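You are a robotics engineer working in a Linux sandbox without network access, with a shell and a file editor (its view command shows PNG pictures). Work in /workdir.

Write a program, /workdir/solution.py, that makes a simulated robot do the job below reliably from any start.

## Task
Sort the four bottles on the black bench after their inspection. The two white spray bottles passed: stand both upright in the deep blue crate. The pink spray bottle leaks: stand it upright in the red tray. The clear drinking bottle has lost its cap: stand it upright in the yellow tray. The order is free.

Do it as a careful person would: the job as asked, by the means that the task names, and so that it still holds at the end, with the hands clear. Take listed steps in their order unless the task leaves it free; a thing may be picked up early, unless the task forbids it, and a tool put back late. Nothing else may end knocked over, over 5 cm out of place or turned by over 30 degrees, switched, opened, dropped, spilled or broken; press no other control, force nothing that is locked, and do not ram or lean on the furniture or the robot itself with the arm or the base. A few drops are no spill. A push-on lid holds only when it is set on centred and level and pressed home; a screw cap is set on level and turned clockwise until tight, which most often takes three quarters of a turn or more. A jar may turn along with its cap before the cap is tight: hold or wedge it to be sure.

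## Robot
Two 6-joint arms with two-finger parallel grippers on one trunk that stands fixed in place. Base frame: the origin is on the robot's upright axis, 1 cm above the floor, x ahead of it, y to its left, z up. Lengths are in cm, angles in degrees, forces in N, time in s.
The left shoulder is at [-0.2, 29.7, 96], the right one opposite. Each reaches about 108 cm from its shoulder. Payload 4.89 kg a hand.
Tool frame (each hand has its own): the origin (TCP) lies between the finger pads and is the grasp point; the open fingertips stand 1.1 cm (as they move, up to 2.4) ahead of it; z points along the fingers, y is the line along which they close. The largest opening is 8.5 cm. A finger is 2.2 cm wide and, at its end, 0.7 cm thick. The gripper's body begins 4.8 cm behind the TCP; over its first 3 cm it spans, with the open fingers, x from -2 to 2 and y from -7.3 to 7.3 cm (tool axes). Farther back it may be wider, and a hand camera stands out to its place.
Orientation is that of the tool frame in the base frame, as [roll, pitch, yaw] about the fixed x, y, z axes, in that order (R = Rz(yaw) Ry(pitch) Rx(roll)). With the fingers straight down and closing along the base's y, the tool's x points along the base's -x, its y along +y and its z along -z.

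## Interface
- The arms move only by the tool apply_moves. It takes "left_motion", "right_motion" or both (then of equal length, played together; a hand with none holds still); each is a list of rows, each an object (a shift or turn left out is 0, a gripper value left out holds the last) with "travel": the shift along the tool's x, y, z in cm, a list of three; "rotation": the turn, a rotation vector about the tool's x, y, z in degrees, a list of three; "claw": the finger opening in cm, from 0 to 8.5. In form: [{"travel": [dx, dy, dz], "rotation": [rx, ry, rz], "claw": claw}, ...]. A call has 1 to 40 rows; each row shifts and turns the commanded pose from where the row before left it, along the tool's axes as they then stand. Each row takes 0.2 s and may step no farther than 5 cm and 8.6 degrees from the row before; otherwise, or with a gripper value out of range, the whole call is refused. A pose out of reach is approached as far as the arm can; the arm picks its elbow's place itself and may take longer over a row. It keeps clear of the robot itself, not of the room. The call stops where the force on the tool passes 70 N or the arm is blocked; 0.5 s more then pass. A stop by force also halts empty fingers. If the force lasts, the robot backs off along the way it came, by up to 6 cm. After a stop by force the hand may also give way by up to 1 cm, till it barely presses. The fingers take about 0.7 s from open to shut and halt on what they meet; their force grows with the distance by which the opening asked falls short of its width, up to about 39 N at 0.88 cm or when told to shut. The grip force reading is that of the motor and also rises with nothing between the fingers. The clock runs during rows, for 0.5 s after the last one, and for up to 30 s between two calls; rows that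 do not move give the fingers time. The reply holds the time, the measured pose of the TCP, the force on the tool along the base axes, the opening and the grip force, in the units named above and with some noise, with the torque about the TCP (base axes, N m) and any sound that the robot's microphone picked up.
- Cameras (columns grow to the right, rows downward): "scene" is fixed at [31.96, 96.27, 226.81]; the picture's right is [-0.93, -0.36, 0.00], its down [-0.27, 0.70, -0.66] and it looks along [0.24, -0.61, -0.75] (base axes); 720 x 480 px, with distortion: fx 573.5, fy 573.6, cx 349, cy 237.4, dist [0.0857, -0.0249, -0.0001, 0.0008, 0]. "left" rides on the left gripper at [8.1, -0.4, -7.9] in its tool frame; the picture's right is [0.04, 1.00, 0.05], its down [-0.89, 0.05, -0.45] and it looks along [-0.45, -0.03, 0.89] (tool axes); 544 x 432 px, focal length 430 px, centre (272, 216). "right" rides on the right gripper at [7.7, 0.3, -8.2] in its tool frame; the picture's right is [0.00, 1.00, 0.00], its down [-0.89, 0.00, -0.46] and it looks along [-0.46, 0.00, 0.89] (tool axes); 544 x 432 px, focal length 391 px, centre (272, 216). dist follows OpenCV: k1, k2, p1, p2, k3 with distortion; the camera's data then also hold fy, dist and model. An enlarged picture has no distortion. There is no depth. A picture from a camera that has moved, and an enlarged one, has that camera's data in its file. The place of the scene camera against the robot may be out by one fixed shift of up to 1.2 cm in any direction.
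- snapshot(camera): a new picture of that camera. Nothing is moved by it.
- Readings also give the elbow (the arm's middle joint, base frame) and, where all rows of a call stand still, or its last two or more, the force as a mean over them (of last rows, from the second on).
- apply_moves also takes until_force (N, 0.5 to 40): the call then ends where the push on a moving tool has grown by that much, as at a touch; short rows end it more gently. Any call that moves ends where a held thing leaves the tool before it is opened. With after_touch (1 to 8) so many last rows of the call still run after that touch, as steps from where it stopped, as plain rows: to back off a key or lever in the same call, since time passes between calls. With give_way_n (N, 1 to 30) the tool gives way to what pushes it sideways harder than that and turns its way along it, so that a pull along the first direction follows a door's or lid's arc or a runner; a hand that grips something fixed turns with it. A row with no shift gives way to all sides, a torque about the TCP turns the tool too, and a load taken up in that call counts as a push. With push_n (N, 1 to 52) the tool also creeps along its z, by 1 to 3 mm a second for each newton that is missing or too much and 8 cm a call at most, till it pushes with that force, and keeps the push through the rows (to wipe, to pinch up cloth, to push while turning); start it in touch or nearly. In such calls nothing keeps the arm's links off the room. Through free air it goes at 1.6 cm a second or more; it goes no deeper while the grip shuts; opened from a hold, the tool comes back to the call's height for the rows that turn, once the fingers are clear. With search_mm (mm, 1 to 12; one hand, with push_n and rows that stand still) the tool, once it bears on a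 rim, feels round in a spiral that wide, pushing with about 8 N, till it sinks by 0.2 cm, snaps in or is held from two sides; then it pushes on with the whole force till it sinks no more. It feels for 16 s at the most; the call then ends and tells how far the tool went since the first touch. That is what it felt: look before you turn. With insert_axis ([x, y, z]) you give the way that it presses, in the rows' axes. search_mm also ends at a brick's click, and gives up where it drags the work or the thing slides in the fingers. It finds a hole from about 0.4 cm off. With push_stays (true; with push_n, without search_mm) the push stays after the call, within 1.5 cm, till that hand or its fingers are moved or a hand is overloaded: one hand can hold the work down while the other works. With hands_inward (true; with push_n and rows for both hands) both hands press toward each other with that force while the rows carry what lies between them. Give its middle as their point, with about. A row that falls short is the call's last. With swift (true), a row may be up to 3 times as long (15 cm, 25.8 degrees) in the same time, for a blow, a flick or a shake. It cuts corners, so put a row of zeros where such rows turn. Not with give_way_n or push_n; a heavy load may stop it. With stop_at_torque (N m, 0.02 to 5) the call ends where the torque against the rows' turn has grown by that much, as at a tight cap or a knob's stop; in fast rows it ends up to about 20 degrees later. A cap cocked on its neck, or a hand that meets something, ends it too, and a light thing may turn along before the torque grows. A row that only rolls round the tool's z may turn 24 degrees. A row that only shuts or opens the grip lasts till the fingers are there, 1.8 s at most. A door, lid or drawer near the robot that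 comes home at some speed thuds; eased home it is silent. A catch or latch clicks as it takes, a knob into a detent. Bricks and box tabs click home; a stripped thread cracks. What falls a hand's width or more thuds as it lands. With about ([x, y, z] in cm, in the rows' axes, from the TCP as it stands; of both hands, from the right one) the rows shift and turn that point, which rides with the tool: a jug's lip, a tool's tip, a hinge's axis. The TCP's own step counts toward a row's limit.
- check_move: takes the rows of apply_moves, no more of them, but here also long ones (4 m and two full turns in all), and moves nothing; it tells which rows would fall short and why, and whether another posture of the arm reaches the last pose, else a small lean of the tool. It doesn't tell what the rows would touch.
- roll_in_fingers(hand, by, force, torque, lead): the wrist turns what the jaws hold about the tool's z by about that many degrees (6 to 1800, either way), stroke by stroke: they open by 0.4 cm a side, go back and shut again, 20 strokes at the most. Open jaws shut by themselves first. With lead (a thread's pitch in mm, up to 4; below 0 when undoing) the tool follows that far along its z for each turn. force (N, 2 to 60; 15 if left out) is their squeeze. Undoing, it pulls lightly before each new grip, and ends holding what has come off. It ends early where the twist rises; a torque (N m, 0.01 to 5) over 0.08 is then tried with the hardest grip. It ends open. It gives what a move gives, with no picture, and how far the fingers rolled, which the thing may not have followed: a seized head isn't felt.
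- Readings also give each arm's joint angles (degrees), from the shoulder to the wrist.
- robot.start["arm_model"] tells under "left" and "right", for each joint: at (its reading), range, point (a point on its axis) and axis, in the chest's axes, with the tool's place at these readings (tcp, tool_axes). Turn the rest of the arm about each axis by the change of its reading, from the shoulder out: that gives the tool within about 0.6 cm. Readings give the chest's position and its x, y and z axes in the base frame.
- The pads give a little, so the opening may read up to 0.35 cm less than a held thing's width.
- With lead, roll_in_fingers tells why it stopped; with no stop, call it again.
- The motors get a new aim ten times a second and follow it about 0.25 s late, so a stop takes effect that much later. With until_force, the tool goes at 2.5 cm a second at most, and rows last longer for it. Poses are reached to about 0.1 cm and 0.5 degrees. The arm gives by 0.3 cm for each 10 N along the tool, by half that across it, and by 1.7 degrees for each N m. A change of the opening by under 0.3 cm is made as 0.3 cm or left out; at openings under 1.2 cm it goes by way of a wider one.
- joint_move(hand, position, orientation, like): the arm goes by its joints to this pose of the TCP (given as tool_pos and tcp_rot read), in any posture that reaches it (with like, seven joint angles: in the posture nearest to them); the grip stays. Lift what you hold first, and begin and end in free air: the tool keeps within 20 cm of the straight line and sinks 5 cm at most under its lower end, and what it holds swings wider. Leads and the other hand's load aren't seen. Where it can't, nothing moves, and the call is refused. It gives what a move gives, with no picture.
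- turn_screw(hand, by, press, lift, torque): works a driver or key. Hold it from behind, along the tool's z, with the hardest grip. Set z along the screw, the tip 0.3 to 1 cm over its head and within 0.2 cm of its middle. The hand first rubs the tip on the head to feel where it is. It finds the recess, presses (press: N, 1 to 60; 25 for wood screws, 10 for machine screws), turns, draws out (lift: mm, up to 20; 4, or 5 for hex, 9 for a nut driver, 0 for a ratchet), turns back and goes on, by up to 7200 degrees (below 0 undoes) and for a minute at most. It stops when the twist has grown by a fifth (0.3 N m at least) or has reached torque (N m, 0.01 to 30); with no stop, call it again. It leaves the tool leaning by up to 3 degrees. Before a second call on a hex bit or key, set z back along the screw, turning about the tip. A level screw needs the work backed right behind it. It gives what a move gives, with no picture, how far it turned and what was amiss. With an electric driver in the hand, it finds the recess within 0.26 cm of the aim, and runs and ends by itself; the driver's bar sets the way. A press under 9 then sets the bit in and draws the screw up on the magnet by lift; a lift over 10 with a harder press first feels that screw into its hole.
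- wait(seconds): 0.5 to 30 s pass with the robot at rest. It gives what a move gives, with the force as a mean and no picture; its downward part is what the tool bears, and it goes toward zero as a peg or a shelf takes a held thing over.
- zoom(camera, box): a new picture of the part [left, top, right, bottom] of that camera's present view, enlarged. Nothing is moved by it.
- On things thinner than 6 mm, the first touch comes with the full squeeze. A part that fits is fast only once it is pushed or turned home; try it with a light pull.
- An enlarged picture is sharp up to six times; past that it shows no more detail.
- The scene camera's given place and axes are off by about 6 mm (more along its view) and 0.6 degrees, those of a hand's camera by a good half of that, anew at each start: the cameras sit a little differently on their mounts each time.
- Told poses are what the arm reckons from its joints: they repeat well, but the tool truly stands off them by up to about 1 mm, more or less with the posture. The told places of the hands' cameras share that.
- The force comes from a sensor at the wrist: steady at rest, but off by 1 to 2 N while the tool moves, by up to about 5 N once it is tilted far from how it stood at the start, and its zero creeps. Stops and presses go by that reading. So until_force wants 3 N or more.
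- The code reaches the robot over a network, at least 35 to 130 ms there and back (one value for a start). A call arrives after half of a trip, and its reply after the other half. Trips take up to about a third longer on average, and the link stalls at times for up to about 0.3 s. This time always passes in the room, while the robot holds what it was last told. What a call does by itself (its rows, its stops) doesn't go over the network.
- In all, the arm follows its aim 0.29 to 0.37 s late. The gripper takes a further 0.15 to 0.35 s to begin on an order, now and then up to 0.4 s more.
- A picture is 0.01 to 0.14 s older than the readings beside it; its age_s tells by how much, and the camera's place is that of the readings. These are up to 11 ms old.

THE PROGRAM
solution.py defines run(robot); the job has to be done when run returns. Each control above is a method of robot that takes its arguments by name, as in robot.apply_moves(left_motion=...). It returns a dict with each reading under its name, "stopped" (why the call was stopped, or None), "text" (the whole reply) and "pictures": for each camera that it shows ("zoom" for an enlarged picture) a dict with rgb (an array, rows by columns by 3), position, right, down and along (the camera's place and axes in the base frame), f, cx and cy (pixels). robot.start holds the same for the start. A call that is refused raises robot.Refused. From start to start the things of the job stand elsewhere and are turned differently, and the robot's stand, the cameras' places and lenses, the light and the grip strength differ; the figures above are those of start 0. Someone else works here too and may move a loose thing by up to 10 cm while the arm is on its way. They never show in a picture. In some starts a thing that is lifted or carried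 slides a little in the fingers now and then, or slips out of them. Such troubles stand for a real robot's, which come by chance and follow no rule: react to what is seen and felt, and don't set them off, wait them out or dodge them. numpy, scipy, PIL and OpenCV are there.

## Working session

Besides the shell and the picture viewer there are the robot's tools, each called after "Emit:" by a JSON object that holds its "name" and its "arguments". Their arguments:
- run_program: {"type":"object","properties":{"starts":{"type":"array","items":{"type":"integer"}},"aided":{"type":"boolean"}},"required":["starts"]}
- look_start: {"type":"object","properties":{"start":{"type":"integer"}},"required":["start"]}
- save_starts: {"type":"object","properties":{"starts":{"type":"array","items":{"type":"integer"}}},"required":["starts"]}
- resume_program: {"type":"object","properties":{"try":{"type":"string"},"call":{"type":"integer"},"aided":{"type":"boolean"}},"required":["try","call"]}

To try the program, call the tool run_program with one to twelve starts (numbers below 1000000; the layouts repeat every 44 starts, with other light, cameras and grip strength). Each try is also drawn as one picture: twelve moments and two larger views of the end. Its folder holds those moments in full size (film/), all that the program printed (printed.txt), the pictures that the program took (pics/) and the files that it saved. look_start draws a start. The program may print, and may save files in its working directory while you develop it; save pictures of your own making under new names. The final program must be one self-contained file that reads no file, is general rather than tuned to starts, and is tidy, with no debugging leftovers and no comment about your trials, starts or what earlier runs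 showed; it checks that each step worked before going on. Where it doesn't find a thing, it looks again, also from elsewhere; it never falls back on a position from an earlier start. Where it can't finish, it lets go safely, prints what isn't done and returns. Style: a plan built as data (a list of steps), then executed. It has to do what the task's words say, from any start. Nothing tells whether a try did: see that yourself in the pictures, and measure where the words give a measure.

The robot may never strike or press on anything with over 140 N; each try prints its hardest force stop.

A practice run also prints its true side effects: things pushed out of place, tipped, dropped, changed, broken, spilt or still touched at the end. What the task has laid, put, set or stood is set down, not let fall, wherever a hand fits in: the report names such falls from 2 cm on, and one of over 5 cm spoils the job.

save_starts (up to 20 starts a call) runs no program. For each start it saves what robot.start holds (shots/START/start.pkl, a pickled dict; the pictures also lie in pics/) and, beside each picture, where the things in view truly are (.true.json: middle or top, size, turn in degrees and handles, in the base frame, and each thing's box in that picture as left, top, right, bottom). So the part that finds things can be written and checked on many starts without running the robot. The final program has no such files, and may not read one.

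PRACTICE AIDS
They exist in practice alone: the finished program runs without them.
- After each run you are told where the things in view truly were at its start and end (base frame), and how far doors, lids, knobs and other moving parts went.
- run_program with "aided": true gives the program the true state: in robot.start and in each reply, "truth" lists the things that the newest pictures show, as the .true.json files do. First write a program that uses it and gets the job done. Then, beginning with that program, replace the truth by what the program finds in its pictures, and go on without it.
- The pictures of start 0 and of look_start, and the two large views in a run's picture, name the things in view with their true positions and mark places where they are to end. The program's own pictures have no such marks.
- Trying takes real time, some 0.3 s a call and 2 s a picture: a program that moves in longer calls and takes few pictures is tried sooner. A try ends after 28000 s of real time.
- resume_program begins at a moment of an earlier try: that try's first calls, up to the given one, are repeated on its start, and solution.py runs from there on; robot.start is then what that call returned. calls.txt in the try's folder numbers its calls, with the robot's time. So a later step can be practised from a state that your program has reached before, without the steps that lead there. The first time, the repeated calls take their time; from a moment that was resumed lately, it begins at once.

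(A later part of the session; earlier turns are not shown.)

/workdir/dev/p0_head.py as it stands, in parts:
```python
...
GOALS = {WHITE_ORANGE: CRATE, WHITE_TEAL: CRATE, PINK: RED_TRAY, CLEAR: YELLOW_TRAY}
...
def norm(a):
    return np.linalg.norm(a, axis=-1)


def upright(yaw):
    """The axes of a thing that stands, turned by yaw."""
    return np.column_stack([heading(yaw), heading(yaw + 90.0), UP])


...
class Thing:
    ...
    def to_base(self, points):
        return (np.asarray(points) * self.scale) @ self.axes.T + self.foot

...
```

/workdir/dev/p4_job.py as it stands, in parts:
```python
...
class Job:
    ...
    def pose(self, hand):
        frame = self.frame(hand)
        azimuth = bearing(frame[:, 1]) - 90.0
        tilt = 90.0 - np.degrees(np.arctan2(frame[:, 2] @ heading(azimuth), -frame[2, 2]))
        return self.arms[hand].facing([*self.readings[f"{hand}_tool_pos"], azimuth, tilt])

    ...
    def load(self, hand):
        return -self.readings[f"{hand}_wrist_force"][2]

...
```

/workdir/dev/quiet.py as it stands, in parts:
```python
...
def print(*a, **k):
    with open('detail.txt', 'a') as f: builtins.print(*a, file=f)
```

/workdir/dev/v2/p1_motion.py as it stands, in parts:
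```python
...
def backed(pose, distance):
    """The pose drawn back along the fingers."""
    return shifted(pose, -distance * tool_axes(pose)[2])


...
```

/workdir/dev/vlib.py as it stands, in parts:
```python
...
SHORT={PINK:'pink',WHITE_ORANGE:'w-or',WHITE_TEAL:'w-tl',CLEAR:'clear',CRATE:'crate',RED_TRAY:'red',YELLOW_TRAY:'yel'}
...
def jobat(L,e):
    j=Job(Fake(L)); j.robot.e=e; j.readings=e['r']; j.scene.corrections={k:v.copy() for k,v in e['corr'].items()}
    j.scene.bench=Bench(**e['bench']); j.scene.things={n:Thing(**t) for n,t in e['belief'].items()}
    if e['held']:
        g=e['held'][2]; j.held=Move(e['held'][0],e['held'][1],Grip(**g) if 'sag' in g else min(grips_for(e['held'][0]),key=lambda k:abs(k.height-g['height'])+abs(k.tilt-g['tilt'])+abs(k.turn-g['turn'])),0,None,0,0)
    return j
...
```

View /workdir/dev/v1.png

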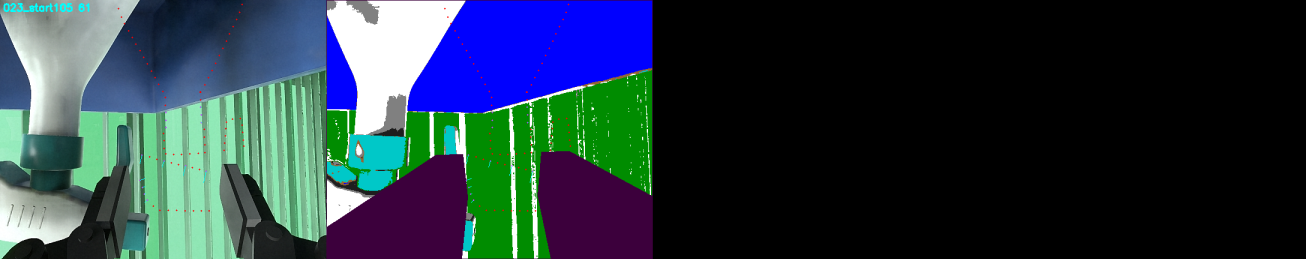

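```bash
cd /workdir; grep -A7 'az -60>30' runs/023_start105/detail.txt; awk '$2>340 && $2<362' runs/023_start105/calls.txt; cat > dev/t_place.py <<'E'
exec(open('/workdir/dev/vlib.py').read())
for d in sys.argv[1:]:
    L=pickle.load(open(d+'/log.pkl','rb')); G=L['log']; out=[]
    for i,e in enumerate(G[:-2]):
        if e['tag']=='confirm' and e['cam']!='scene':
            j=jobat(L,e); p=j.pose(e['cam']); S=j.scene.things; T=jobat(L,G[i+2]).scene.things
            n=min([k for k in GOALS if k in S],key=lambda k:norm(S[k].to_base([0,0,19])-backed(p,-10)[:3]))
            if n in T: o=(T[n].foot-S[n].foot)@upright(p[3]); out.append('%s%d(%.1f %.1f)'%(SHORT[n][-2:],round(p[4]),o[0],o[1]))
            else: out.append(SHORT[n]+' LOST')
    print(d[5:],*out)
E
python3 dev/t_place.py runs/020_start* runs/022_start* runs/023_start*
```

```text
w-tl left h19.1 turn90 tilt30 az -60>30 [90. 35. 99.] cost 9.5 lean 0.0
   approach 325.2 pic 59 gap 4.72 F [-0.2, 0.3, 1.2] h 2.6 
   grip 330.7 pic 59 gap 3.08 F [1.7, 0.4, 2.5] h 0.1 
   lift 333.6 pic 59 gap 3.08 F [0.2, 0.1, -7.2] h 7.5 
   carry 345.4 pic 60 gap 3.04 F [1.7, 0.6, -6.7] h 24.6 
   set_down 356.3 pic 60 gap 3.01 F [1.8, 0.1, -4.4] h 1.2 
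   release 360.8 pic 60 gap 4.75 F [0.9, 2.6, 1.9] h 5.5 
   confirm 360.8 pic 62 gap 4.75 F [0.9, 2.6, 1.9] h 5.5 
142 342.5 s apply_moves
143 345.4 s apply_moves
144 345.6 s snapshot
145 356.3 s apply_moves
146 357.8 s apply_moves
147 360.8 s apply_moves
148 360.9 s snapshot
149 361.0 s snapshot
020_start20 nk38(-0.1 0.0) tl46(0.2 0.0) or38(0.2 0.0) ar55(-0.1 0.0)
020_start22 nk38(-0.3 -0.3) nk30(-1.3 0.1) tl38(0.3 0.4)
020_start23 nk38(0.0 0.1) or30(-0.2 0.1) or38(-0.1 0.1) tl30(0.0 -0.1) tl30(-0.3 -0.1) ar45(-0.2 0.1)
020_start26 tl38(0.4 0.1) or38(-0.9 -0.3) nk30(-2.0 -0.1) ar45(0.2 0.6)
020_start27 or38(-0.1 -0.0) nk38(-0.1 -0.1) tl46(-0.1 -0.2) ar45(0.0 0.5)
020_start29 or38(0.1 0.1) nk37(-0.2 0.1) tl30(-1.5 0.2) ar28(0.2 0.2)
020_start30 nk38(-0.3 -0.1) tl28(0.3 0.3) or30(-2.2 -0.0) or46(-0.3 0.0) ar45(0.3 0.2)
020_start31 tl30(-0.5 -0.1) nk30(-2.5 1.4) or28(0.2 0.0) ar45(0.0 0.3)
020_start32 tl38(-0.5 -1.4) nk30(-0.3 -0.0) nk30(-1.7 -0.3) or38(-0.2 0.0) or30(-1.3 -0.0) ar45(0.1 0.5)
020_start65 nk38(-1.1 0.7) tl38(0.2 -0.1) ar55(-0.1 -0.0) or46(0.1 0.0) or10(1.3 -0.1) or30(-0.5 0.1)
020_start68 nk42(0.1 0.1) or30(0.1 0.0) or38(-0.4 -0.3) ar45(0.0 -0.0) tl38(0.1 -0.0)
020_start72 or30(-0.2 0.0) tl30(0.0 -0.0) tl38(-0.1 0.2) ar55(-0.1 -0.3) nk42(0.2 0.2)
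022_start22 nk30(-0.8 0.4) nk23(-0.1 0.1) tl30(-0.2 0.1) or30(-0.2 -0.1) or30(-0.3 0.1) ar36(-0.2 0.0)
022_start65 ar55(0.2 -0.2) tl30(-1.8 -0.2) or37(-0.6 0.4) or30(-1.3 -0.2) nk23(-0.7 -0.0)
022_start68 tl37(-0.3 -0.1) tl37(-1.6 -0.4) or78(-0.4 0.4) or30(-1.7 -0.5) nk23(0.0 0.0) ar45(0.0 0.1)
022_start89 or30(-1.3 -0.3) tl37(-2.6 -0.7) tl30(-3.7 -1.0) nk23(-1.3 -0.4) ar20(-0.0 0.2)
022_start90 or16(0.2 -0.2) or30(0.4 -0.2) nk23(-0.3 -0.0) tl42(-0.0 -0.1) tl30(0.0 -0.2) ar28(-0.1 -0.2)
022_start91 or23(-0.1 0.0) or30(-0.2 -0.0) tl42(0.2 -0.2) nk23(-2.4 -0.5) ar45(-0.3 -0.1)
022_start92 or30(0.1 -0.1) tl16(-0.3 -0.1) tl30(-0.2 -0.2) ar36(-0.1 0.2) nk37(0.1 -0.1) nk16(0.1 -0.1)
022_start93 tl30(-0.3 -0.1) or30(-0.0 -0.1) nk37(-0.2 -0.1) ar28(0.1 -0.1)
022_start94 tl37(-0.2 -0.1) nk16(-0.2 -0.0) or78(0.1 -0.2) or37(-1.7 -0.0) ar36(-0.0 -0.2)
022_start95 tl30(-0.1 -0.0) ar55(-0.2 -0.0) nk37(-0.1 -0.1) nk30(-0.2 -0.1) or23(0.0 0.1)
022_start96 tl30(0.5 -0.2) ar55(-0.1 0.2) or30(-0.0 0.0) or30(-0.1 -0.2) nk37(-0.0 0.0)
022_start97 or37(-2.6 0.4) tl23(-3.2 -0.7) nk23(-0.6 0.0) ar36(-0.0 -0.1)
023_start100 tl23(-1.5 -0.2) or65(0.1 0.1) or10(1.7 -0.2) or16(-1.3 0.3) or30(-1.2 0.3) nk23(0.3 -0.0) ar55(0.0 -0.1)
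023_start102 or23(0.0 0.0) nk37(0.0 -0.1) nk30(-0.2 0.1) tl30(-0.4 0.1) tl30(-0.4 0.1) ar36(0.0 0.0)
023_start103 tl42(0.1 0.1) tl37(-0.2 0.2) nk23(0.1 0.5) or30(-0.4 0.0) or30(-0.3 -0.1) ar36(-0.4 -0.1)
023_start104 or30(-0.3 0.1) ar45(0.2 0.2) tl37(-0.4 0.1) nk58(0.1 0.0) nk23(0.2 -0.0)
023_start105 or37(-1.1 0.1) or30(-0.3 0.3) nk16(0.1 -0.0) nk16(0.2 -0.1) w-tl LOST ar55(0.1 -0.1)
023_start91 or23(-0.2 -0.0) or30(-0.2 0.1) tl37(-3.0 0.6) nk23(-1.3 -0.6) ar45(0.1 -0.4)
023_start98 tl37(-0.6 -0.0) or30(-1.8 0.4) ar36(0.1 0.1) nk30(-1.4 0.1)
023_start99 tl78(-0.1 0.1) tl23(-0.4 -0.1) nk23(0.2 -0.1) or23(0.0 -0.2) or30(-2.5 0.2) ar36(0.2 -0.0)
```

```bash
cd /workdir; ls dev runs | head -80; wc -l dev/p*.py; cat dev/p0_head.py dev/p1_motion.py
```

```text
dev:
aided1.py
alarms.py
build.sh
c_shape.py
c_stats.py
det.sh
ed.py
exp2.py
gaps.py
hook.py
kin.py
m0.png
m12.png
m6.png
mont.py
moved.py
neck.py
old_plan.py
p0_head.py
p1_motion.py
p2_vision.py
p3_plan.py
p4_job.py
quiet.py
so.py
stats.sh
summ.py
t_ik.py
t_meas.py
t_moved.py
t_place.py
t_plan.py
t_right.py
topple.py
truth.py
util.py
v.png
v1
v1.png
v2
v2.png
vlib.py
x1.py

runs:
003_start0
004_start0
005_start13
005_start4
005_start5
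005_start8
006_start0
006_start11
006_start12
006_start14
006_start17
006_start2
006_start21
006_start24
006_start3
006_start6
006_start7
006_start9
007_start9
008_start9
009_start13
009_start21
009_start5
009_start9
010_start0
010_start7
011_start1
011_start10
011_start13
011_start17
011_start21
011_start25
011_start28
011_start33
  116 dev/p0_head.py
  300 dev/p1_motion.py
  528 dev/p2_vision.py
  372 dev/p3_plan.py
  376 dev/p4_job.py
 1692 total
"""Sort four inspected bottles into a crate and two trays.

The bench is surveyed with all three cameras and shape models are fitted to the
pictures. From that a plan is built as a list of steps and executed. Every step
checks its outcome; when the bench is not as expected, the plan is built anew.

Lengths are in cm, angles in degrees, forces in N. A tool pose is
[x, y, z, azimuth, tilt]: the fingers point along the azimuth, by the tilt below
level, and close along a level line.
"""
from collections import Counter
from dataclasses import dataclass, field, replace
from itertools import islice, product

import cv2
import numpy as np
from scipy.sparse import csr_matrix
from scipy.sparse.csgraph import dijkstra
from scipy.spatial import cKDTree
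from scipy.spatial.transform import Rotation

PINK = "pink spray bottle"
WHITE_ORANGE = "white spray bottle with the orange collar"
WHITE_TEAL = "white spray bottle with the teal collar"
CLEAR = "clear drinking bottle"
CRATE, RED_TRAY, YELLOW_TRAY = "blue crate", "red tray", "yellow tray"

GOALS = {WHITE_ORANGE: CRATE, WHITE_TEAL: CRATE, PINK: RED_TRAY, CLEAR: YELLOW_TRAY}
CONTAINERS = (CRATE, RED_TRAY, YELLOW_TRAY)
HANDS = ("left", "right")

# Nominal length, width and height; the fit to the pictures scales them.
SIZES = {PINK: (10.5, 5.8, 27.0), WHITE_ORANGE: (10.5, 5.8, 27.0), WHITE_TEAL: (10.5, 5.8, 27.0),
         CLEAR: (6.4, 6.4, 21.3), CRATE: (40.0, 30.0, 18.0),
         RED_TRAY: (20.0, 15.0, 5.5), YELLOW_TRAY: (20.0, 15.0, 5.5)}
CONTAINER_FLOOR = 0.4
UP = np.array([0.0, 0.0, 1.0])


class Setback(Exception):
    """A step did not work out, or the bench is not as the plan assumed."""


def other_hand(hand):
    return HANDS[1 - HANDS.index(hand)]


def wrap(angle):
    return (angle + 180.0) % 360.0 - 180.0


def heading(angle):
    """Level unit vectors for compass angles."""
    angle = np.radians(angle)
    return np.stack([np.cos(angle), np.sin(angle), np.zeros_like(angle)], -1)


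def bearing(vector):
    return np.degrees(np.arctan2(vector[..., 1], vector[..., 0]))


def dot(a, b):
    return np.sum(a * b, -1)


def norm(a):
    return np.linalg.norm(a, axis=-1)


def upright(yaw):
    """The axes of a thing that stands, turned by yaw."""
    return np.column_stack([heading(yaw), heading(yaw + 90.0), UP])


@dataclass
class Thing:
    """A bottle or container: the middle of its foot and its axes (x toward a nozzle)."""
    name: str
    foot: np.ndarray
    axes: np.ndarray
    scale: np.ndarray = field(default_factory=lambda: np.ones(3))

    @property
    def yaw(self):
        return float(bearing(self.axes[:, 0]))

    @property
    def lean(self):
        return float(np.degrees(np.arccos(np.clip(self.axes[2, 2], -1, 1))))

    @property
    def fallen(self):
        return self.lean > 8.0

    @property
    def size(self):
        return self.scale * SIZES[self.name]

    def lean_toward(self, azimuth):
        return np.degrees(np.arctan2(heading(azimuth) @ self.axes[:, 2], self.axes[2, 2]))

    def to_base(self, points):
        return (np.asarray(points) * self.scale) @ self.axes.T + self.foot

    def to_own(self, points):
        return (np.asarray(points) - self.foot) @ self.axes


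def container_at(things, foot, margin=0.0):
    """The name of the container that this point lies in by the margin, or None."""
    for name in CONTAINERS:
        if name in things and np.all(np.abs(things[name].to_own(foot)[:2]) < things[name].size[:2] / 2 - margin):
            return name
    return None


# ---------------------------------------------------------------- arms and paths

JOINT_LOW = np.array([-100.0, -42.0, 14.0, -55.0, 22.0, -165.0])
JOINT_HIGH = np.array([100.0, 85.0, 150.0, 235.0, 144.0, 165.0])
WRIST_RADIUS_MIN = 20.0
WRIST_SPHERES = 9     # so many of the hand's spheres come before those of the fingers
RANDOM = np.random.default_rng(0)
POSE_METRIC = np.array([1.0, 1.0, 1.0, 0.35, 0.35])


def tool_axes(poses):
    """The tool's x, y and z axes at these poses."""
    tilt = np.radians(poses[..., 4:5])
    z = heading(poses[..., 3]) * np.cos(tilt) - UP * np.sin(tilt)
    y = heading(poses[..., 3] + 90.0)
    return np.cross(y, z), y, z


def tool_frame(pose):
    return np.column_stack(tool_axes(pose))


def backed(pose, distance):
    """The pose drawn back along the fingers."""
    return shifted(pose, -distance * tool_axes(pose)[2])


def shifted(pose, shift):
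    result = np.array(pose, float)
    result[..., :3] += shift
    return result


def line(start, end, spacing=2.0):
    count = int(np.ceil(norm((end - start) * POSE_METRIC) / spacing))
    return np.linspace(start, end, max(count, 1) + 1)


def hand_spheres(gap):
    """Spheres (x, y, z, radius) in the tool frame that cover wrist, gripper and camera."""
    body = [(0, 0, z, 4.3) for z in (-27, -23, -19, -15, -11.5)]
    body += [(0, 0, -8, 3.4), (8, 0, -8.3, 2.5), (5.3, 0, -11, 1.6), (-5, 0, -8.5, 2.3)]
    finger = [(0.35, 1.0, 1.1), (0.45, -1.0, 1.2), (1.6, -3.2, 1.8), (1.9, -5.8, 2.1)]
    return np.array(body + [(0, side * (gap / 2 + out), z, radius)
                            for side in (-1, 1) for out, z, radius in finger], float)


def finger_corners(gap, side):
    """The corners, in the tool frame, of a body that encloses one finger."""
    tip = np.interp(gap, (0, 3, 6, 8.5), (2.4, 2.3, 1.85, 1.1))
    sections = ((0.3, 1.45, 1.0), (-3.5, 1.55, 2.4), (-6.5, 2.2, 4.5))
    return np.array([(x, side * (gap / 2 + y), tip + z)
                     for z, half, thick in sections for x in (-half, half) for y in (-0.4, thick)])


def bottle_spheres(bottle):
    """Spheres in the base frame that cover a bottle."""
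    if bottle.name == CLEAR:
        spheres = [(0, 0, z, 3.5) for z in (2.2, 5.5, 9, 12.5)] + [(0, 0, 17, 2.3)]
    else:
        spheres = [(x, 0, z, 3.2) for x in (-2.5, 2.5) for z in (2, 5.5, 9.5)]
        spheres += [(0, 0, 14, 3.4), (0, 0, 19, 2.0), (4, 0, 22, 2.0), (4, 0, 25.5, 2.0), (-2.5, 0, 24.5, 2.3)]
    spheres = np.array(spheres, float)
    return np.column_stack([bottle.to_base(spheres[:, :3]), spheres[:, 3]])


def in_tool(spheres, pose):
    return np.column_stack([(spheres[:, :3] - pose[:3]) @ tool_frame(pose), spheres[:, 3]])


def block(middle, yaw, half, rounding=0.0):
    """An upright box with rounded edges, as a row of an obstacle table."""
    return [*middle, *heading(yaw)[:2], *(np.asarray(half) - rounding), rounding]


def thing_blocks(thing):
    """The boxes that cover a bottle or the walls of a container."""
    length, width, height = thing.size
    if thing.name in CONTAINERS:
        wall = 1.0 if thing.name == CRATE else 0.2
        walls = [((s * (length / 2 - wall), 0, height / 2), (wall, width / 2, height / 2)) for s in (-1, 1)]
        walls += [((0, s * (width / 2 - wall), height / 2), (length / 2, wall, height / 2)) for s in (-1, 1)]
        return [block(thing.foot + thing.axes @ middle, thing.yaw, half) for middle, half in walls]
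    if thing.fallen:
        return [block(middle, 0, [radius] * 3, radius) for *middle, radius in bottle_spheres(thing)]
    if thing.name == CLEAR:
        parts = [((0, 0, 7), (3.2, 3.2, 10), 3.2), ((0, 0, 18), (1.7, 1.7, 4), 1.7)]
    else:
        parts = [((0, 0, 5.5), (5.3, 2.9, 8), 2.3), ((0, 0, 14), (3.2, 2.3, 3), 2.0),
                 ((0, 0, 20), (1.7, 1.7, 4.5), 1.7), ((0.85, 0, 24.7), (5, 1.3, 2.3), 0.5),
                 ((4.1, 0, 22), (0.7, 0.7, 2.4), 0.3)]
    return [block(thing.to_base(middle), thing.yaw, half * thing.scale, rounding)
            for middle, half, rounding in parts]


def block_distance(points, blocks):
    """The distance of each point to the nearest of the boxes."""
    points, blocks = np.asarray(points, np.float32), np.asarray(blocks, np.float32)
    dx, dy, dz = (points[..., k, None] - blocks[:, k] for k in range(3))
    u = np.maximum(np.abs(dx * blocks[:, 3] + dy * blocks[:, 4]) - blocks[:, 5], 0)
    v = np.maximum(np.abs(dy * blocks[:, 3] - dx * blocks[:, 4]) - blocks[:, 6], 0)
    w = np.maximum(np.abs(dz) - blocks[:, 7], 0)
    return (np.sqrt(u * u + v * v + w * w) - blocks[:, 8]).min(-1)


def sphere_gap(first, second):
    """The least gap between two sets of spheres, for each pose."""
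    a, b = first[..., :3], second[..., :3]
    square = dot(a, a)[..., :, None] + dot(b, b)[..., None, :] - 2 * a @ np.swapaxes(b, -1, -2)
    return (np.sqrt(np.maximum(square, 0)) - first[..., :, None, 3] - second[..., None, :, 3]).min((-1, -2))


# The robot's mast, head and mounting plate, and the limit of the free floor on its right.
FIXED_BLOCKS = [block((-6, 0, 115), 0, (5, 5, 40), 5), block((0, 0, 157), 0, (13, 13, 15), 3),
                block((3, 0, 78), 0, (15, 56, 8)), block((0, -140, 120), 0, (45, 50, 120))]


class Arm:
    """Closed-form kinematics of one arm in its elbow-up posture."""

    def __init__(self, hand, start):
        model = start["arm_model"][hand]
        points, axes = np.array(model["point"]), np.array(model["axis"])
        self.side = 1.0 if hand == "left" else -1.0
        self.base = np.array(start["chest position"]) + points[0]
        self.shoulder_offset = norm(points[1] - points[0])
        self.upper = norm(np.cross(points[3] - points[1], axes[1]))
        self.fore = norm(np.cross(points[4] - points[3], axes[1]))
        self.offset = abs((points[5] - points[0]) @ axes[1])
        self.wrist = abs((points[6] - points[5]) @ axes[5])
        self.tool = abs((np.array(model["tcp"]) - points[5]) @ axes[6])

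    def around(self, outward, radius, height, tilt, turn=0.0):
        """A pose by its angle (away from the other arm) and distance from this arm's base."""
        azimuth = self.side * outward
        x, y, _ = self.base + radius * heading(azimuth)
        return np.array([x, y, self.base[2] + height, azimuth + self.side * turn, tilt])

    def facing(self, poses):
        """The same poses, with the azimuth counted from the side that faces away from the base."""
        poses = np.array(poses, float)
        radial = bearing(poses[..., :3] - self.base)
        poses[..., 3] = radial + wrap(poses[..., 3] - radial)
        return poses

    def solve(self, poses, tool_spheres):
        """For each pose: joint angles, their slack to the limits, and spheres on links and tool."""
        x, y, z = tool_axes(poses)
        hub = poses[:, :3] - self.tool * z - self.base
        radius = norm(hub[:, :2])
        swing = bearing(hub) + self.side * np.degrees(np.arcsin(self.offset / np.maximum(radius, self.offset)))
        ahead, inward = heading(swing), heading(swing - self.side * 90.0)
        link = self.side * np.cross(inward, z)
        link /= np.maximum(norm(link), 1e-9)[:, None]
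        wrist = hub - self.wrist * link - self.offset * inward
        bend = np.arccos(np.clip((dot(wrist, wrist) - self.upper ** 2 - self.fore ** 2)
                                 / (2 * self.upper * self.fore), -1, 1))
        lean = (np.arctan2(dot(wrist, ahead), wrist[:, 2])
                - np.arctan2(self.fore * np.sin(bend), self.upper + self.fore * np.cos(bend)))
        pitch = np.degrees(lean + bend - np.arctan2(-link[:, 2], dot(link, ahead)))
        roll = np.arctan2(self.side * dot(x, np.cross(z, link)), -dot(x, link))
        joints = np.column_stack([wrap(-self.side * swing), np.degrees(lean), np.degrees(bend),
                                  wrap(pitch - 100.0) + 100.0,
                                  np.degrees(np.arccos(np.clip(dot(z, inward), -1, 1))), np.degrees(roll)])
        slack = np.minimum(joints - JOINT_LOW, JOINT_HIGH - joints).min(1)
        slack = np.minimum(slack, 3 * (radius - WRIST_RADIUS_MIN))

        elbow = self.upper * (ahead * np.sin(lean)[:, None] + UP * np.cos(lean)[:, None])
        links = [(0 * inward, 7.5), ((self.shoulder_offset + 3) * inward, 7.5)]
        links += [(elbow * part + self.shoulder_offset * inward, size)
                  for part, size in ((0, 7), (0.2, 6.5), (0.4, 5.5), (0.6, 5.5), (0.8, 6.5), (1, 7.5))]
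        links += [(elbow + 7 * inward, 6.5), (elbow, 6.5)]
        links += [(elbow + (wrist - elbow) * part, 4.8) for part in np.linspace(0.15, 0.9, 7)]
        links += [(wrist + step * inward, 4.4) for step in (-2, 2.5, 7.5)]
        links += [(wrist + self.offset * inward + step * link, 4.4) for step in (-2.5, 1.5, 5.5)]
        arm = np.stack([np.column_stack([centre + self.base, np.full(len(poses), size)])
                        for centre, size in links], 1)
        tool = np.empty((len(poses), len(tool_spheres), 4))
        tool[..., :3] = poses[:, None, :3] + tool_spheres[:, :3] @ np.stack([x, y, z], 1)
        tool[..., 3] = tool_spheres[:, 3]
        return joints, slack, arm, tool

    def spheres(self, pose, tool_spheres):
        _, _, arm, tool = self.solve(pose[None], tool_spheres)
        return np.vstack([arm[0], tool[0]])


@dataclass
class Space:
    """What one arm, with what its hand holds, has to keep clear of."""
    arm: Arm
    blocks: list
    other_arm: np.ndarray
    tool_spheres: np.ndarray
    wanted: float = 5.0   # the room that a path keeps where it can
    climb: float = 0.0    # by how much each cm of height makes a path dearer

    def clearance(self, poses):
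        """The room to spare at each pose; below zero where it collides or is out of reach."""
        poses = np.asarray(poses)
        _, slack, arm, tool = self.arm.solve(poses.reshape(-1, 5), self.tool_spheres)
        room = np.where(slack < 0, -1.0, 1.5 + slack / 3)
        good = slack >= 0
        if good.any():
            arm, tool = arm[good], tool[good]
            spheres = np.concatenate([arm, tool], 1)
            distances = block_distance(spheres[..., :3], self.blocks) - spheres[..., 3]
            distances[:, :4] *= 5.0       # the shoulder hardly moves, so it needs little room
            room[good] = np.min([room[good], distances.min(1), sphere_gap(spheres, self.other_arm) - 4.0,
                                 sphere_gap(tool[:, 3:], arm[:, :16])], 0)
        return room.reshape(poses.shape[:-1])

    def path(self, start, goal):
        """Waypoints from start to goal, or None."""
        ends = self.clearance(np.array([start, goal]))
        least = min(1.0, ends.min() - 0.2)

        def strain(poses, room):
            return (1.0 + 12.0 * np.clip(1.0 - room / self.wanted, 0, None) ** 2
                    + self.climb * (poses[:, 2] - min(start[2], goal[2])))

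        def cost(a, b):
            room = self.clearance(line(a, b))
            if room.min() < least or abs(b[3] - a[3]) > 170:
                return np.inf
            return 2.0 + norm((b - a) * POSE_METRIC) * strain(line(a, b), room).mean()

        if ends[1] < 0:
            return None
        if cost(start, goal) < 3.0 + 1.1 * norm((goal - start) * POSE_METRIC):
            return [start, goal]
        for count, spread in ((900, 1.0), (4000, 1.8)):
            nodes = self._samples(start, goal, count, spread)
            room = self.clearance(nodes)
            keep = np.r_[True, True, room[2:] > max(least, 0.5)]
            route = self._search(nodes[keep], strain(nodes[keep], room[keep]), cost)
            if route is not None:
                return self._straightened(route, cost)
        return None

    def _samples(self, start, goal, count, spread):
        above = [shifted(end, UP * rise) for end in (start, goal) for rise in range(3, 34, 3)]
        nodes = start + RANDOM.uniform(-0.1, 1.1, (count, 1)) * (goal - start)
        nodes[:, :2] += RANDOM.normal(0, 11 * spread, (count, 2))
        nodes[:, 2] = np.maximum(nodes[:, 2] + 40 * RANDOM.uniform(0, 1, count) ** 1.3 - 8, min(start[2], goal[2]))
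        nodes[:, 3] += RANDOM.uniform(0, 1, count) ** 2 * (bearing(nodes[:, :3] - self.arm.base) - nodes[:, 3])
        nodes[:, 3] += RANDOM.normal(0, 12 * spread, count)
        return np.vstack([start, goal, above, nodes])

    @staticmethod
    def _search(nodes, strain, cost):
        """The cheapest route from node 0 to node 1; an edge is checked only once it is needed."""
        count = len(nodes)
        scaled = nodes * POSE_METRIC
        near = cKDTree(scaled).query(scaled, min(16, count))[1]
        pairs = np.column_stack([np.repeat(np.arange(count), near.shape[1]), near.ravel()])
        first, second = np.unique(np.sort(pairs[pairs[:, 0] != pairs[:, 1]]), axis=0).T
        weights = 2.0 + norm(scaled[first] - scaled[second]) * (strain[first] + strain[second]) * 0.55
        unchecked = {pair: k for k, pair in enumerate(zip(first, second))}
        for _ in range(400):
            graph = csr_matrix((weights, (first, second)), (count, count))
            total, before = dijkstra(graph, directed=False, indices=1, return_predecessors=True)
            if not np.isfinite(total[0]):
                return None
            route = [0]
            while route[-1] != 1:
                route.append(before[route[-1]])
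            fresh = [pair for pair in map(tuple, np.sort(np.column_stack([route[:-1], route[1:]])))
                     if pair in unchecked]
            if not fresh:
                return nodes[route]
            for pair in fresh:
                weights[unchecked.pop(pair)] = cost(*nodes[list(pair)])
        return None

    @staticmethod
    def _straightened(route, cost):
        best = [(0.0, [route[0]])]
        for pose in route[1:]:
            best.append(min(((total + cost(way[-1], pose), way + [pose]) for total, way in best),
                            key=lambda option: option[0]))
        return best[-1][1]


def motion_rows(position, frame, waypoints, stride):
    """Rows for apply_moves that lead from the measured pose through the waypoints, eased at corners."""
    rows, waypoints = [], np.array(waypoints)
    waypoints[1:, 3] = waypoints[0, 3] + np.cumsum(wrap(np.diff(waypoints[:, 3])))
    for start, end in zip(waypoints[:-1], waypoints[1:]):
        length = max(norm((end - start)[:3]), norm((end - start)[3:]) / 1.7)
        steps = np.convolve(np.ones(max(int(np.ceil(length / stride)), 1)), np.ones(3))
        for part in np.cumsum(steps) / steps.sum():
            pose = start + part * (end - start)
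            turn = Rotation.from_matrix(frame.T @ tool_frame(pose)).as_rotvec(degrees=True)
            turn *= min(1.0, 8.5 / max(norm(turn), 1e-9))
            rows.append({"travel": (frame.T @ (pose[:3] - position)).tolist(), "rotation": turn.tolist()})
            position, frame = pose[:3], frame @ Rotation.from_rotvec(turn, degrees=True).as_matrix()
    return rows
```

```bash
cd /workdir; cat dev/p4_job.py
```

```text
# ---------------------------------------------------------------- the plan as steps

# Poses for the survey: angle outward and distance from the arm's base, height, tilt and turn.
SWEEPS = {"left": [(43, 32, 52, 88, 0), (45, 54, 47, 74, -15), (10, 52, 44, 86, -75), (12, 54, 47, 74, 0),
                   (15, 32, 52, 88, 0), (-18, 32, 52, 88, 0), (-15, 54, 47, 74, 0), (-35, 52, 44, 86, 75),
                   (-42, 54, 47, 74, 10), (-45, 32, 52, 88, 0)],
          "right": [(35, 32, 52, 88, 0), (15, 54, 47, 74, 0), (5, 52, 44, 86, -75), (2, 32, 52, 88, 0),
                    (-28, 32, 52, 88, 0), (-15, 54, 47, 74, 0), (-35, 52, 44, 86, 75), (-42, 54, 47, 74, 10),
                    (-62, 54, 47, 74, 0), (-58, 32, 52, 88, 0)]}
SURVEY_OFFSETS = (0, -9, 5, -4, 2)    # each further survey looks from other angles
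REST = (25, 32, 50, 88)
MAX_ROUNDS = 45
LANDING_SLACK = 4.2   # a bottle that lands higher than this has met a rim


def survey_steps(arms, offset):
    steps = [("withdraw", hand) for hand in HANDS]
    for hand in HANDS:
        steps.append(("rest", other_hand(hand)))
        steps += [("view_from", hand, arms[hand].around(outward + offset, *rest)) for outward, *rest in SWEEPS[hand]]
        steps.append(("view_scene",))
    return steps + [("survey",)]


def viewing_steps(viewpoints):
    return [step for hand, pose in sorted(viewpoints, key=lambda viewpoint: viewpoint[0])
            for step in (("rest", other_hand(hand)), ("view_from", hand, pose))]


def search_steps(name, viewpoints):
    return [("withdraw", hand) for hand in HANDS] + viewing_steps(viewpoints) + [("view_scene",), ("search", name)]


def taking_steps(move):
    return [("rest", other_hand(move.hand)), ("approach", move), ("grip", move)]


def leaving_steps(move):
    return [("set_down", move), ("release", move), ("confirm", move)]


def sorting_steps(moves):
    return [step for move in moves
            for step in taking_steps(move) + [("lift", move), ("carry", move)] + leaving_steps(move)]


def righting_steps(move):
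    return taking_steps(move) + [("swing", move)] + leaving_steps(move)


def resting_steps():
    return [(action, hand) for action in ("withdraw", "rest") for hand in HANDS]


# ---------------------------------------------------------------- execution

class Job:
    """Builds the plan from what is known and carries out its steps."""

    def __init__(self, robot):
        self.robot, self.readings = robot, robot.start
        self.arms = {hand: Arm(hand, robot.start) for hand in HANDS}
        self.rests = {hand: self.arms[hand].around(*REST) for hand in HANDS}
        self.scene = Scene(np.array(robot.start["chest position"]))
        self.views = []       # pictures gathered for the next survey or search
        self.surveys = 0
        self.searched = set()
        self.failures = []
        self.held = None      # the move whose bottle is in a hand
        self.hitches = 0      # setbacks since it was taken
        self.inspected = False

    def planner(self):
        berths = [block(last.foot, last.yaw, (*(last.size[:2] / 2 + 10), last.size[2]), 2)
                  for last in self.scene.strayed.values()]
        return Planner(self.arms, self.rests, self.scene.bench, self.scene.things, berths, self.failures)

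    def plan(self):
        """The steps that are left to do, as far as they can be told now."""
        things = self.scene.things
        if self.held:
            if self.hitches < 3 and not things[self.held.bottle].fallen:
                move = self.planner().put_away(self.held, self.pose(self.held.hand))
                if move:
                    return [("carry", move)] + leaving_steps(move)
            return [("let_go",)]
        for name, last in self.scene.strayed.items():
            if name not in self.searched:
                return search_steps(name, self.viewpoints(last.foot, 3))
        if self.scene.missing() and self.surveys < len(SURVEY_OFFSETS):
            return survey_steps(self.arms, SURVEY_OFFSETS[self.surveys])
        left = [name for name in GOALS if name in things and not self.scene.is_sorted(name)]
        for name in (name for name in left if things[name].fallen):
            for move in self.planner().righting(name):
                return righting_steps(move)
        moves = self.planner().sorting([name for name in left if GOALS[name] in things and not things[name].fallen])
        if moves or self.inspected:
            return sorting_steps(moves)
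        viewpoints = [viewpoint for name in CONTAINERS if name in things
                      for viewpoint in self.viewpoints(things[name].foot, 1)]
        return viewing_steps(viewpoints) + resting_steps() + [("view_scene",), ("inspect",)]

    def execute(self, steps):
        """Carries out the steps up to the first that does not work out."""
        self.views = []
        for action, *arguments in steps:
            try:
                getattr(self, action)(*arguments)
            except (Setback, self.robot.Refused) as trouble:
                print(f"Setback in step '{action}': {trouble}")
                self.failures += [move for move in arguments if isinstance(move, Move)]
                self.hitches += 1
                return

    # Moving and looking

    def frame(self, hand):
        return Rotation.from_euler("xyz", self.readings[f"{hand}_tcp_rot"], degrees=True).as_matrix()

    def pose(self, hand):
        frame = self.frame(hand)
        azimuth = bearing(frame[:, 1]) - 90.0
        tilt = 90.0 - np.degrees(np.arctan2(frame[:, 2] @ heading(azimuth), -frame[2, 2]))
        return self.arms[hand].facing([*self.readings[f"{hand}_tool_pos"], azimuth, tilt])

    def gap(self, hand):
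        return self.readings[f"{hand}_finger_gap"]

    def load(self, hand):
        return -self.readings[f"{hand}_wrist_force"][2]

    def send(self, hand, rows, **options):
        self.readings = self.robot.apply_moves(**{f"{hand}_motion": rows}, **options)
        if self.held and self.gap(self.held.hand) < 1.5:
            name = self.held.bottle
            self.lose_held()
            raise Setback(f"the {name} slipped out of the fingers")
        return self.readings["stopped"]

    def open_to(self, hand, gap):
        for _ in range(3):
            if abs(self.gap(hand) - gap) < 0.3:
                return
            self.send(hand, [{"claw": gap}, {}])
        raise Setback("the fingers do not open")

    def drive(self, hand, waypoints, stride, until_force=None):
        """Moves through the waypoints; true if it ended at a touch that was asked for."""
        rows = motion_rows(self.pose(hand)[:3], self.frame(hand), [self.pose(hand), *waypoints], stride) + [{}]
        for first in range(0, len(rows), 40):
            stopped = self.send(hand, rows[first:first + 40], **({"until_force": until_force} if until_force else {}))
            if stopped and until_force:
                return True
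            if stopped:
                raise Setback(stopped)
        if norm((self.pose(hand) - waypoints[-1])[:3]) > 1.5:
            raise Setback("the arm fell short")
        return False

    def space(self, hand):
        """What this hand has to keep clear of as things stand."""
        other_pose = self.pose(other_hand(hand))
        if self.held and self.held.hand == hand:
            return self.planner().carrying_space(hand, self.held.bottle, self.held.grip, other_pose)
        return self.planner().space(hand, hand_spheres(self.gap(hand)), other_pose=other_pose)

    def travel(self, hand, goal, needed=True):
        """Goes to a pose by a free way; false if there is none and the pose can be done without."""
        if norm(self.pose(hand) - goal) < 0.5:
            return True
        way = self.space(hand).path(self.pose(hand), goal)
        if way:
            self.drive(hand, way[1:], 2.2 if self.held else 4.5)
        elif needed:
            raise Setback("there is no free way")
        return bool(way)

    def look(self, camera):
        view = View(camera, self.robot.snapshot(camera=camera)["pictures"][camera], self.scene.corrections[camera])
        for hand in HANDS:
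            pose = self.pose(hand)
            if hand == camera:
                for side in (-1, 1):
                    view.hide(finger_corners(self.gap(hand), side) @ self.frame(hand).T + pose[:3])
            else:
                view.hide_spheres(self.arms[hand].spheres(pose, hand_spheres(self.gap(hand))), 1.2)
        if self.held:
            hand, load = self.held.hand, self.held.grip.load(self.held.bottle)
            view.hide_spheres(self.arms[hand].spheres(self.pose(hand), load)[-len(load):], 0.8)
        return view

    def check_things(self, views, but=None):
        """Raises a setback if the views show that something was moved."""
        moved = [name for name in self.scene.things
                 if name != but and self.scene.false_alarms[name] < 2 and self.scene.has_moved(name, views)]
        for name in moved:
            self.scene.lose(name)
        if moved:
            raise Setback(f"the {' and the '.join(moved)} did not stay in place")

    def measure(self, name, views):
        """Measures a thing closely. Views that do not show it are a setback, unless a search has overruled them."""
        if not self.scene.refit(name, views) and name not in self.scene.false_alarms:
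            self.scene.lose(name)
            raise Setback(f"the {name} is not where it should be")

    def viewpoints(self, foot, count):
        """So many high poses, well apart, from which a hand's camera looks at this place."""
        options = []
        for hand, arm in self.arms.items():
            poses = np.array([arm.around(outward, radius, height, 0) for outward in range(-70, 61, 10)
                              for radius, height in ((30, 52), (42, 50), (54, 47), (64, 42))])
            sight = foot + 12.0 * UP - poses[:, :3] - 8.0 * UP
            poses[:, 3] = bearing(sight)
            poses[:, 4] = np.degrees(np.arctan2(-sight[:, 2], norm(sight[:, :2]) + 8.0)) + 22.0
            poses = arm.facing(poses)
            free = self.planner().space(hand, hand_spheres(8.5)).clearance(poses) > 2.5
            rays = foot + 8.0 * UP + (poses[:, None, :3] - foot) * np.linspace(0.1, 0.6, 20)[:, None]
            blocked = block_distance(rays, FIXED_BLOCKS + blocks_without(self.scene.things, None)).min(1) < 1.5
            options += [(hand, pose, cost) for pose, cost in zip(poses[free], (norm(sight) + 60.0 * blocked)[free])]
        chosen = []
        while options and len(chosen) < count:
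            chosen.append(min(options, key=lambda option: option[2])[:2])
            options = [option for option in options if norm((option[1] - chosen[-1][1])[:3]) > 22.0]
        return chosen

    def grip_pose(self, move):
        """The pose that takes the bottle where it was last measured."""
        bottle = self.scene.things[move.bottle]
        azimuth = min(move.grip.azimuths(bottle), key=lambda option: abs(wrap(option - move.azimuth)))
        return self.arms[move.hand].facing(move.grip.on(bottle, azimuth))

    def lose_held(self):
        """Opens the hand, and notes that its bottle has to be looked for somewhere below it."""
        move, self.held = self.held, None
        self.scene.things[move.bottle].foot = np.array([*self.pose(move.hand)[:2], self.scene.bench.height])
        self.scene.lose(move.bottle)
        self.open_to(move.hand, move.grip.opening)

    # The steps

    def withdraw(self, hand):
        """Brings a hand that is down among the things up above them, as steeply as the arm allows."""
        pose = self.pose(hand)
        rise = self.scene.bench.height + 38.0 - pose[2]
        space = replace(self.planner(), berths=[]).space(hand, hand_spheres(self.gap(hand)),
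                                                         other_pose=self.pose(other_hand(hand)))
        for back in (0.0, 0.3, 0.6, 1.0):
            goal = shifted(pose, rise * (UP - back * heading(bearing(pose[:3] - self.arms[hand].base))))
            if rise > 1.0 and space.clearance(line(pose, goal)).min() >= min(space.clearance(pose) - 0.3, 0.5):
                self.drive(hand, [goal], 3.0)
                return

    def rest(self, hand):
        if not self.travel(hand, self.rests[hand], needed=False):
            self.withdraw(hand)
            self.travel(hand, self.rests[hand], needed=False)

    def view_from(self, hand, pose):
        self.open_to(hand, 8.5)
        if self.space(hand).clearance(pose) > 1.0 and self.travel(hand, pose, needed=False):
            self.views.append(self.look(hand))

    def view_scene(self):
        self.views.append(self.look("scene"))

    def survey(self):
        self.surveys += 1
        self.searched.clear()
        self.scene.survey(self.views)

    def search(self, name):
        self.scene.locate_near(name, self.views)
        if name in self.scene.strayed:
            self.searched.add(name)

    def approach(self, move):
        """Goes in front of the bottle and measures it from there, and again from half as far."""
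        self.open_to(move.hand, move.grip.opening)
        self.travel(move.hand, backed(self.grip_pose(move), STAND_OFF))
        views = [self.look(move.hand), self.look("scene")]
        self.measure(move.bottle, views)
        self.check_things(views)
        self.drive(move.hand, [backed(self.grip_pose(move), STAND_OFF / 2)], 2.0)
        views.append(self.look(move.hand))
        self.measure(move.bottle, views)
        self.check_things(views[-1:])

    def grip(self, move):
        hand, pose = move.hand, self.grip_pose(move)
        touched = self.drive(hand, [backed(pose, STAND_OFF / 2 - 0.5), pose], 1.5, until_force=7.0)
        if not touched:
            self.send(hand, [{"claw": 0.0}, {}])
        if touched or abs(self.gap(hand) - move.grip.width) > 0.75:
            self.scene.lose(move.bottle)
            self.open_to(hand, move.grip.opening)
            self.drive(hand, [backed(pose, STAND_OFF)], 2.0)
            raise Setback(f"the fingers did not close on the {move.bottle} as they should")
        self.held, self.hitches, self.inspected = replace(move, azimuth=pose[3]), 0, False
        del self.scene.false_alarms[move.bottle]

    def lift(self, move):
        empty = self.load(move.hand)
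        rise = self.planner().rise_at(self.scene.things[move.bottle].foot, move.grip)
        self.drive(move.hand, [shifted(self.pose(move.hand), UP * rise)], 1.0)
        if self.load(move.hand) < empty + 1.0:
            raise Setback(f"the hand does not bear the weight of the {move.bottle}")

    def carry(self, move):
        self.travel(move.hand, self.planner().hover(move.hand, move.grip, move.spot, move.end_azimuth))
        self.check_things([self.look("scene")], move.bottle)

    def swing(self, move):
        way = self.held.swing(self.scene.things[move.bottle])
        if self.drive(move.hand, way, 2.0, until_force=25.0):
            reached = np.argmin(norm((way - self.pose(move.hand))[:, :3]))
            self.drive(move.hand, way[reached::-1], 2.0)
            raise Setback(f"the {move.bottle} is caught on something")

    def lower(self, hand, lowest):
        """Lowers the held bottle until something takes its weight; false if nothing does."""
        weight = self.load(hand)
        for _ in range(3):
            touched = self.drive(hand, [lowest], 1.0, until_force=4.0)
            if not touched or self.load(hand) < weight - 1.2:
                break
        return touched

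    def set_down(self, move):
        hand, hover, down = move.hand, self.pose(move.hand), move.end_pose()
        if not self.lower(hand, shifted(down, -2.0 * UP)) or self.pose(hand)[2] > down[2] + LANDING_SLACK:
            container = container_at(self.scene.things, move.spot)
            if container:
                self.scene.lose(container)
            self.drive(hand, [hover], 1.5)
            raise Setback(f"the {move.bottle} did not land at the height of its place")

    def release(self, move):
        things = self.scene.things
        things[move.bottle] = replace(move, azimuth=self.held.azimuth).outcome(things[move.bottle])
        self.held = None
        self.open_to(move.hand, move.grip.opening)
        self.drive(move.hand, [move.end_pose(), backed(move.end_pose(), STAND_OFF)], 2.0)

    def confirm(self, move):
        self.measure(move.bottle, [self.look(move.hand), self.look("scene")])

    def let_go(self):
        """Sets a bottle that cannot be taken anywhere down right where it is."""
        hand = self.held.hand
        pose = self.pose(hand)
        self.lower(hand, shifted(pose, UP * (self.scene.bench.height - pose[2])))
        self.lose_held()
        self.drive(hand, [backed(self.pose(hand), STAND_OFF)], 2.0)

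    def inspect(self):
        """Measures everything once more, so that the verdict rests on how things stand now."""
        self.inspected = True
        self.check_things(self.views)
        for name in list(self.scene.things):
            self.measure(name, self.views)


def run(robot):
    job = Job(robot)
    for _ in range(MAX_ROUNDS):
        steps = job.plan()
        if not steps:
            break
        job.execute(steps)
    job.execute([("let_go",)] * bool(job.held) + resting_steps())
    undone = [name for name in GOALS if not job.scene.is_sorted(name)]
    for name in undone:
        print(f"Not done: the {name} does not stand in the {GOALS[name]}.")
    if not undone:
        print("All four bottles stand where they belong.")
```

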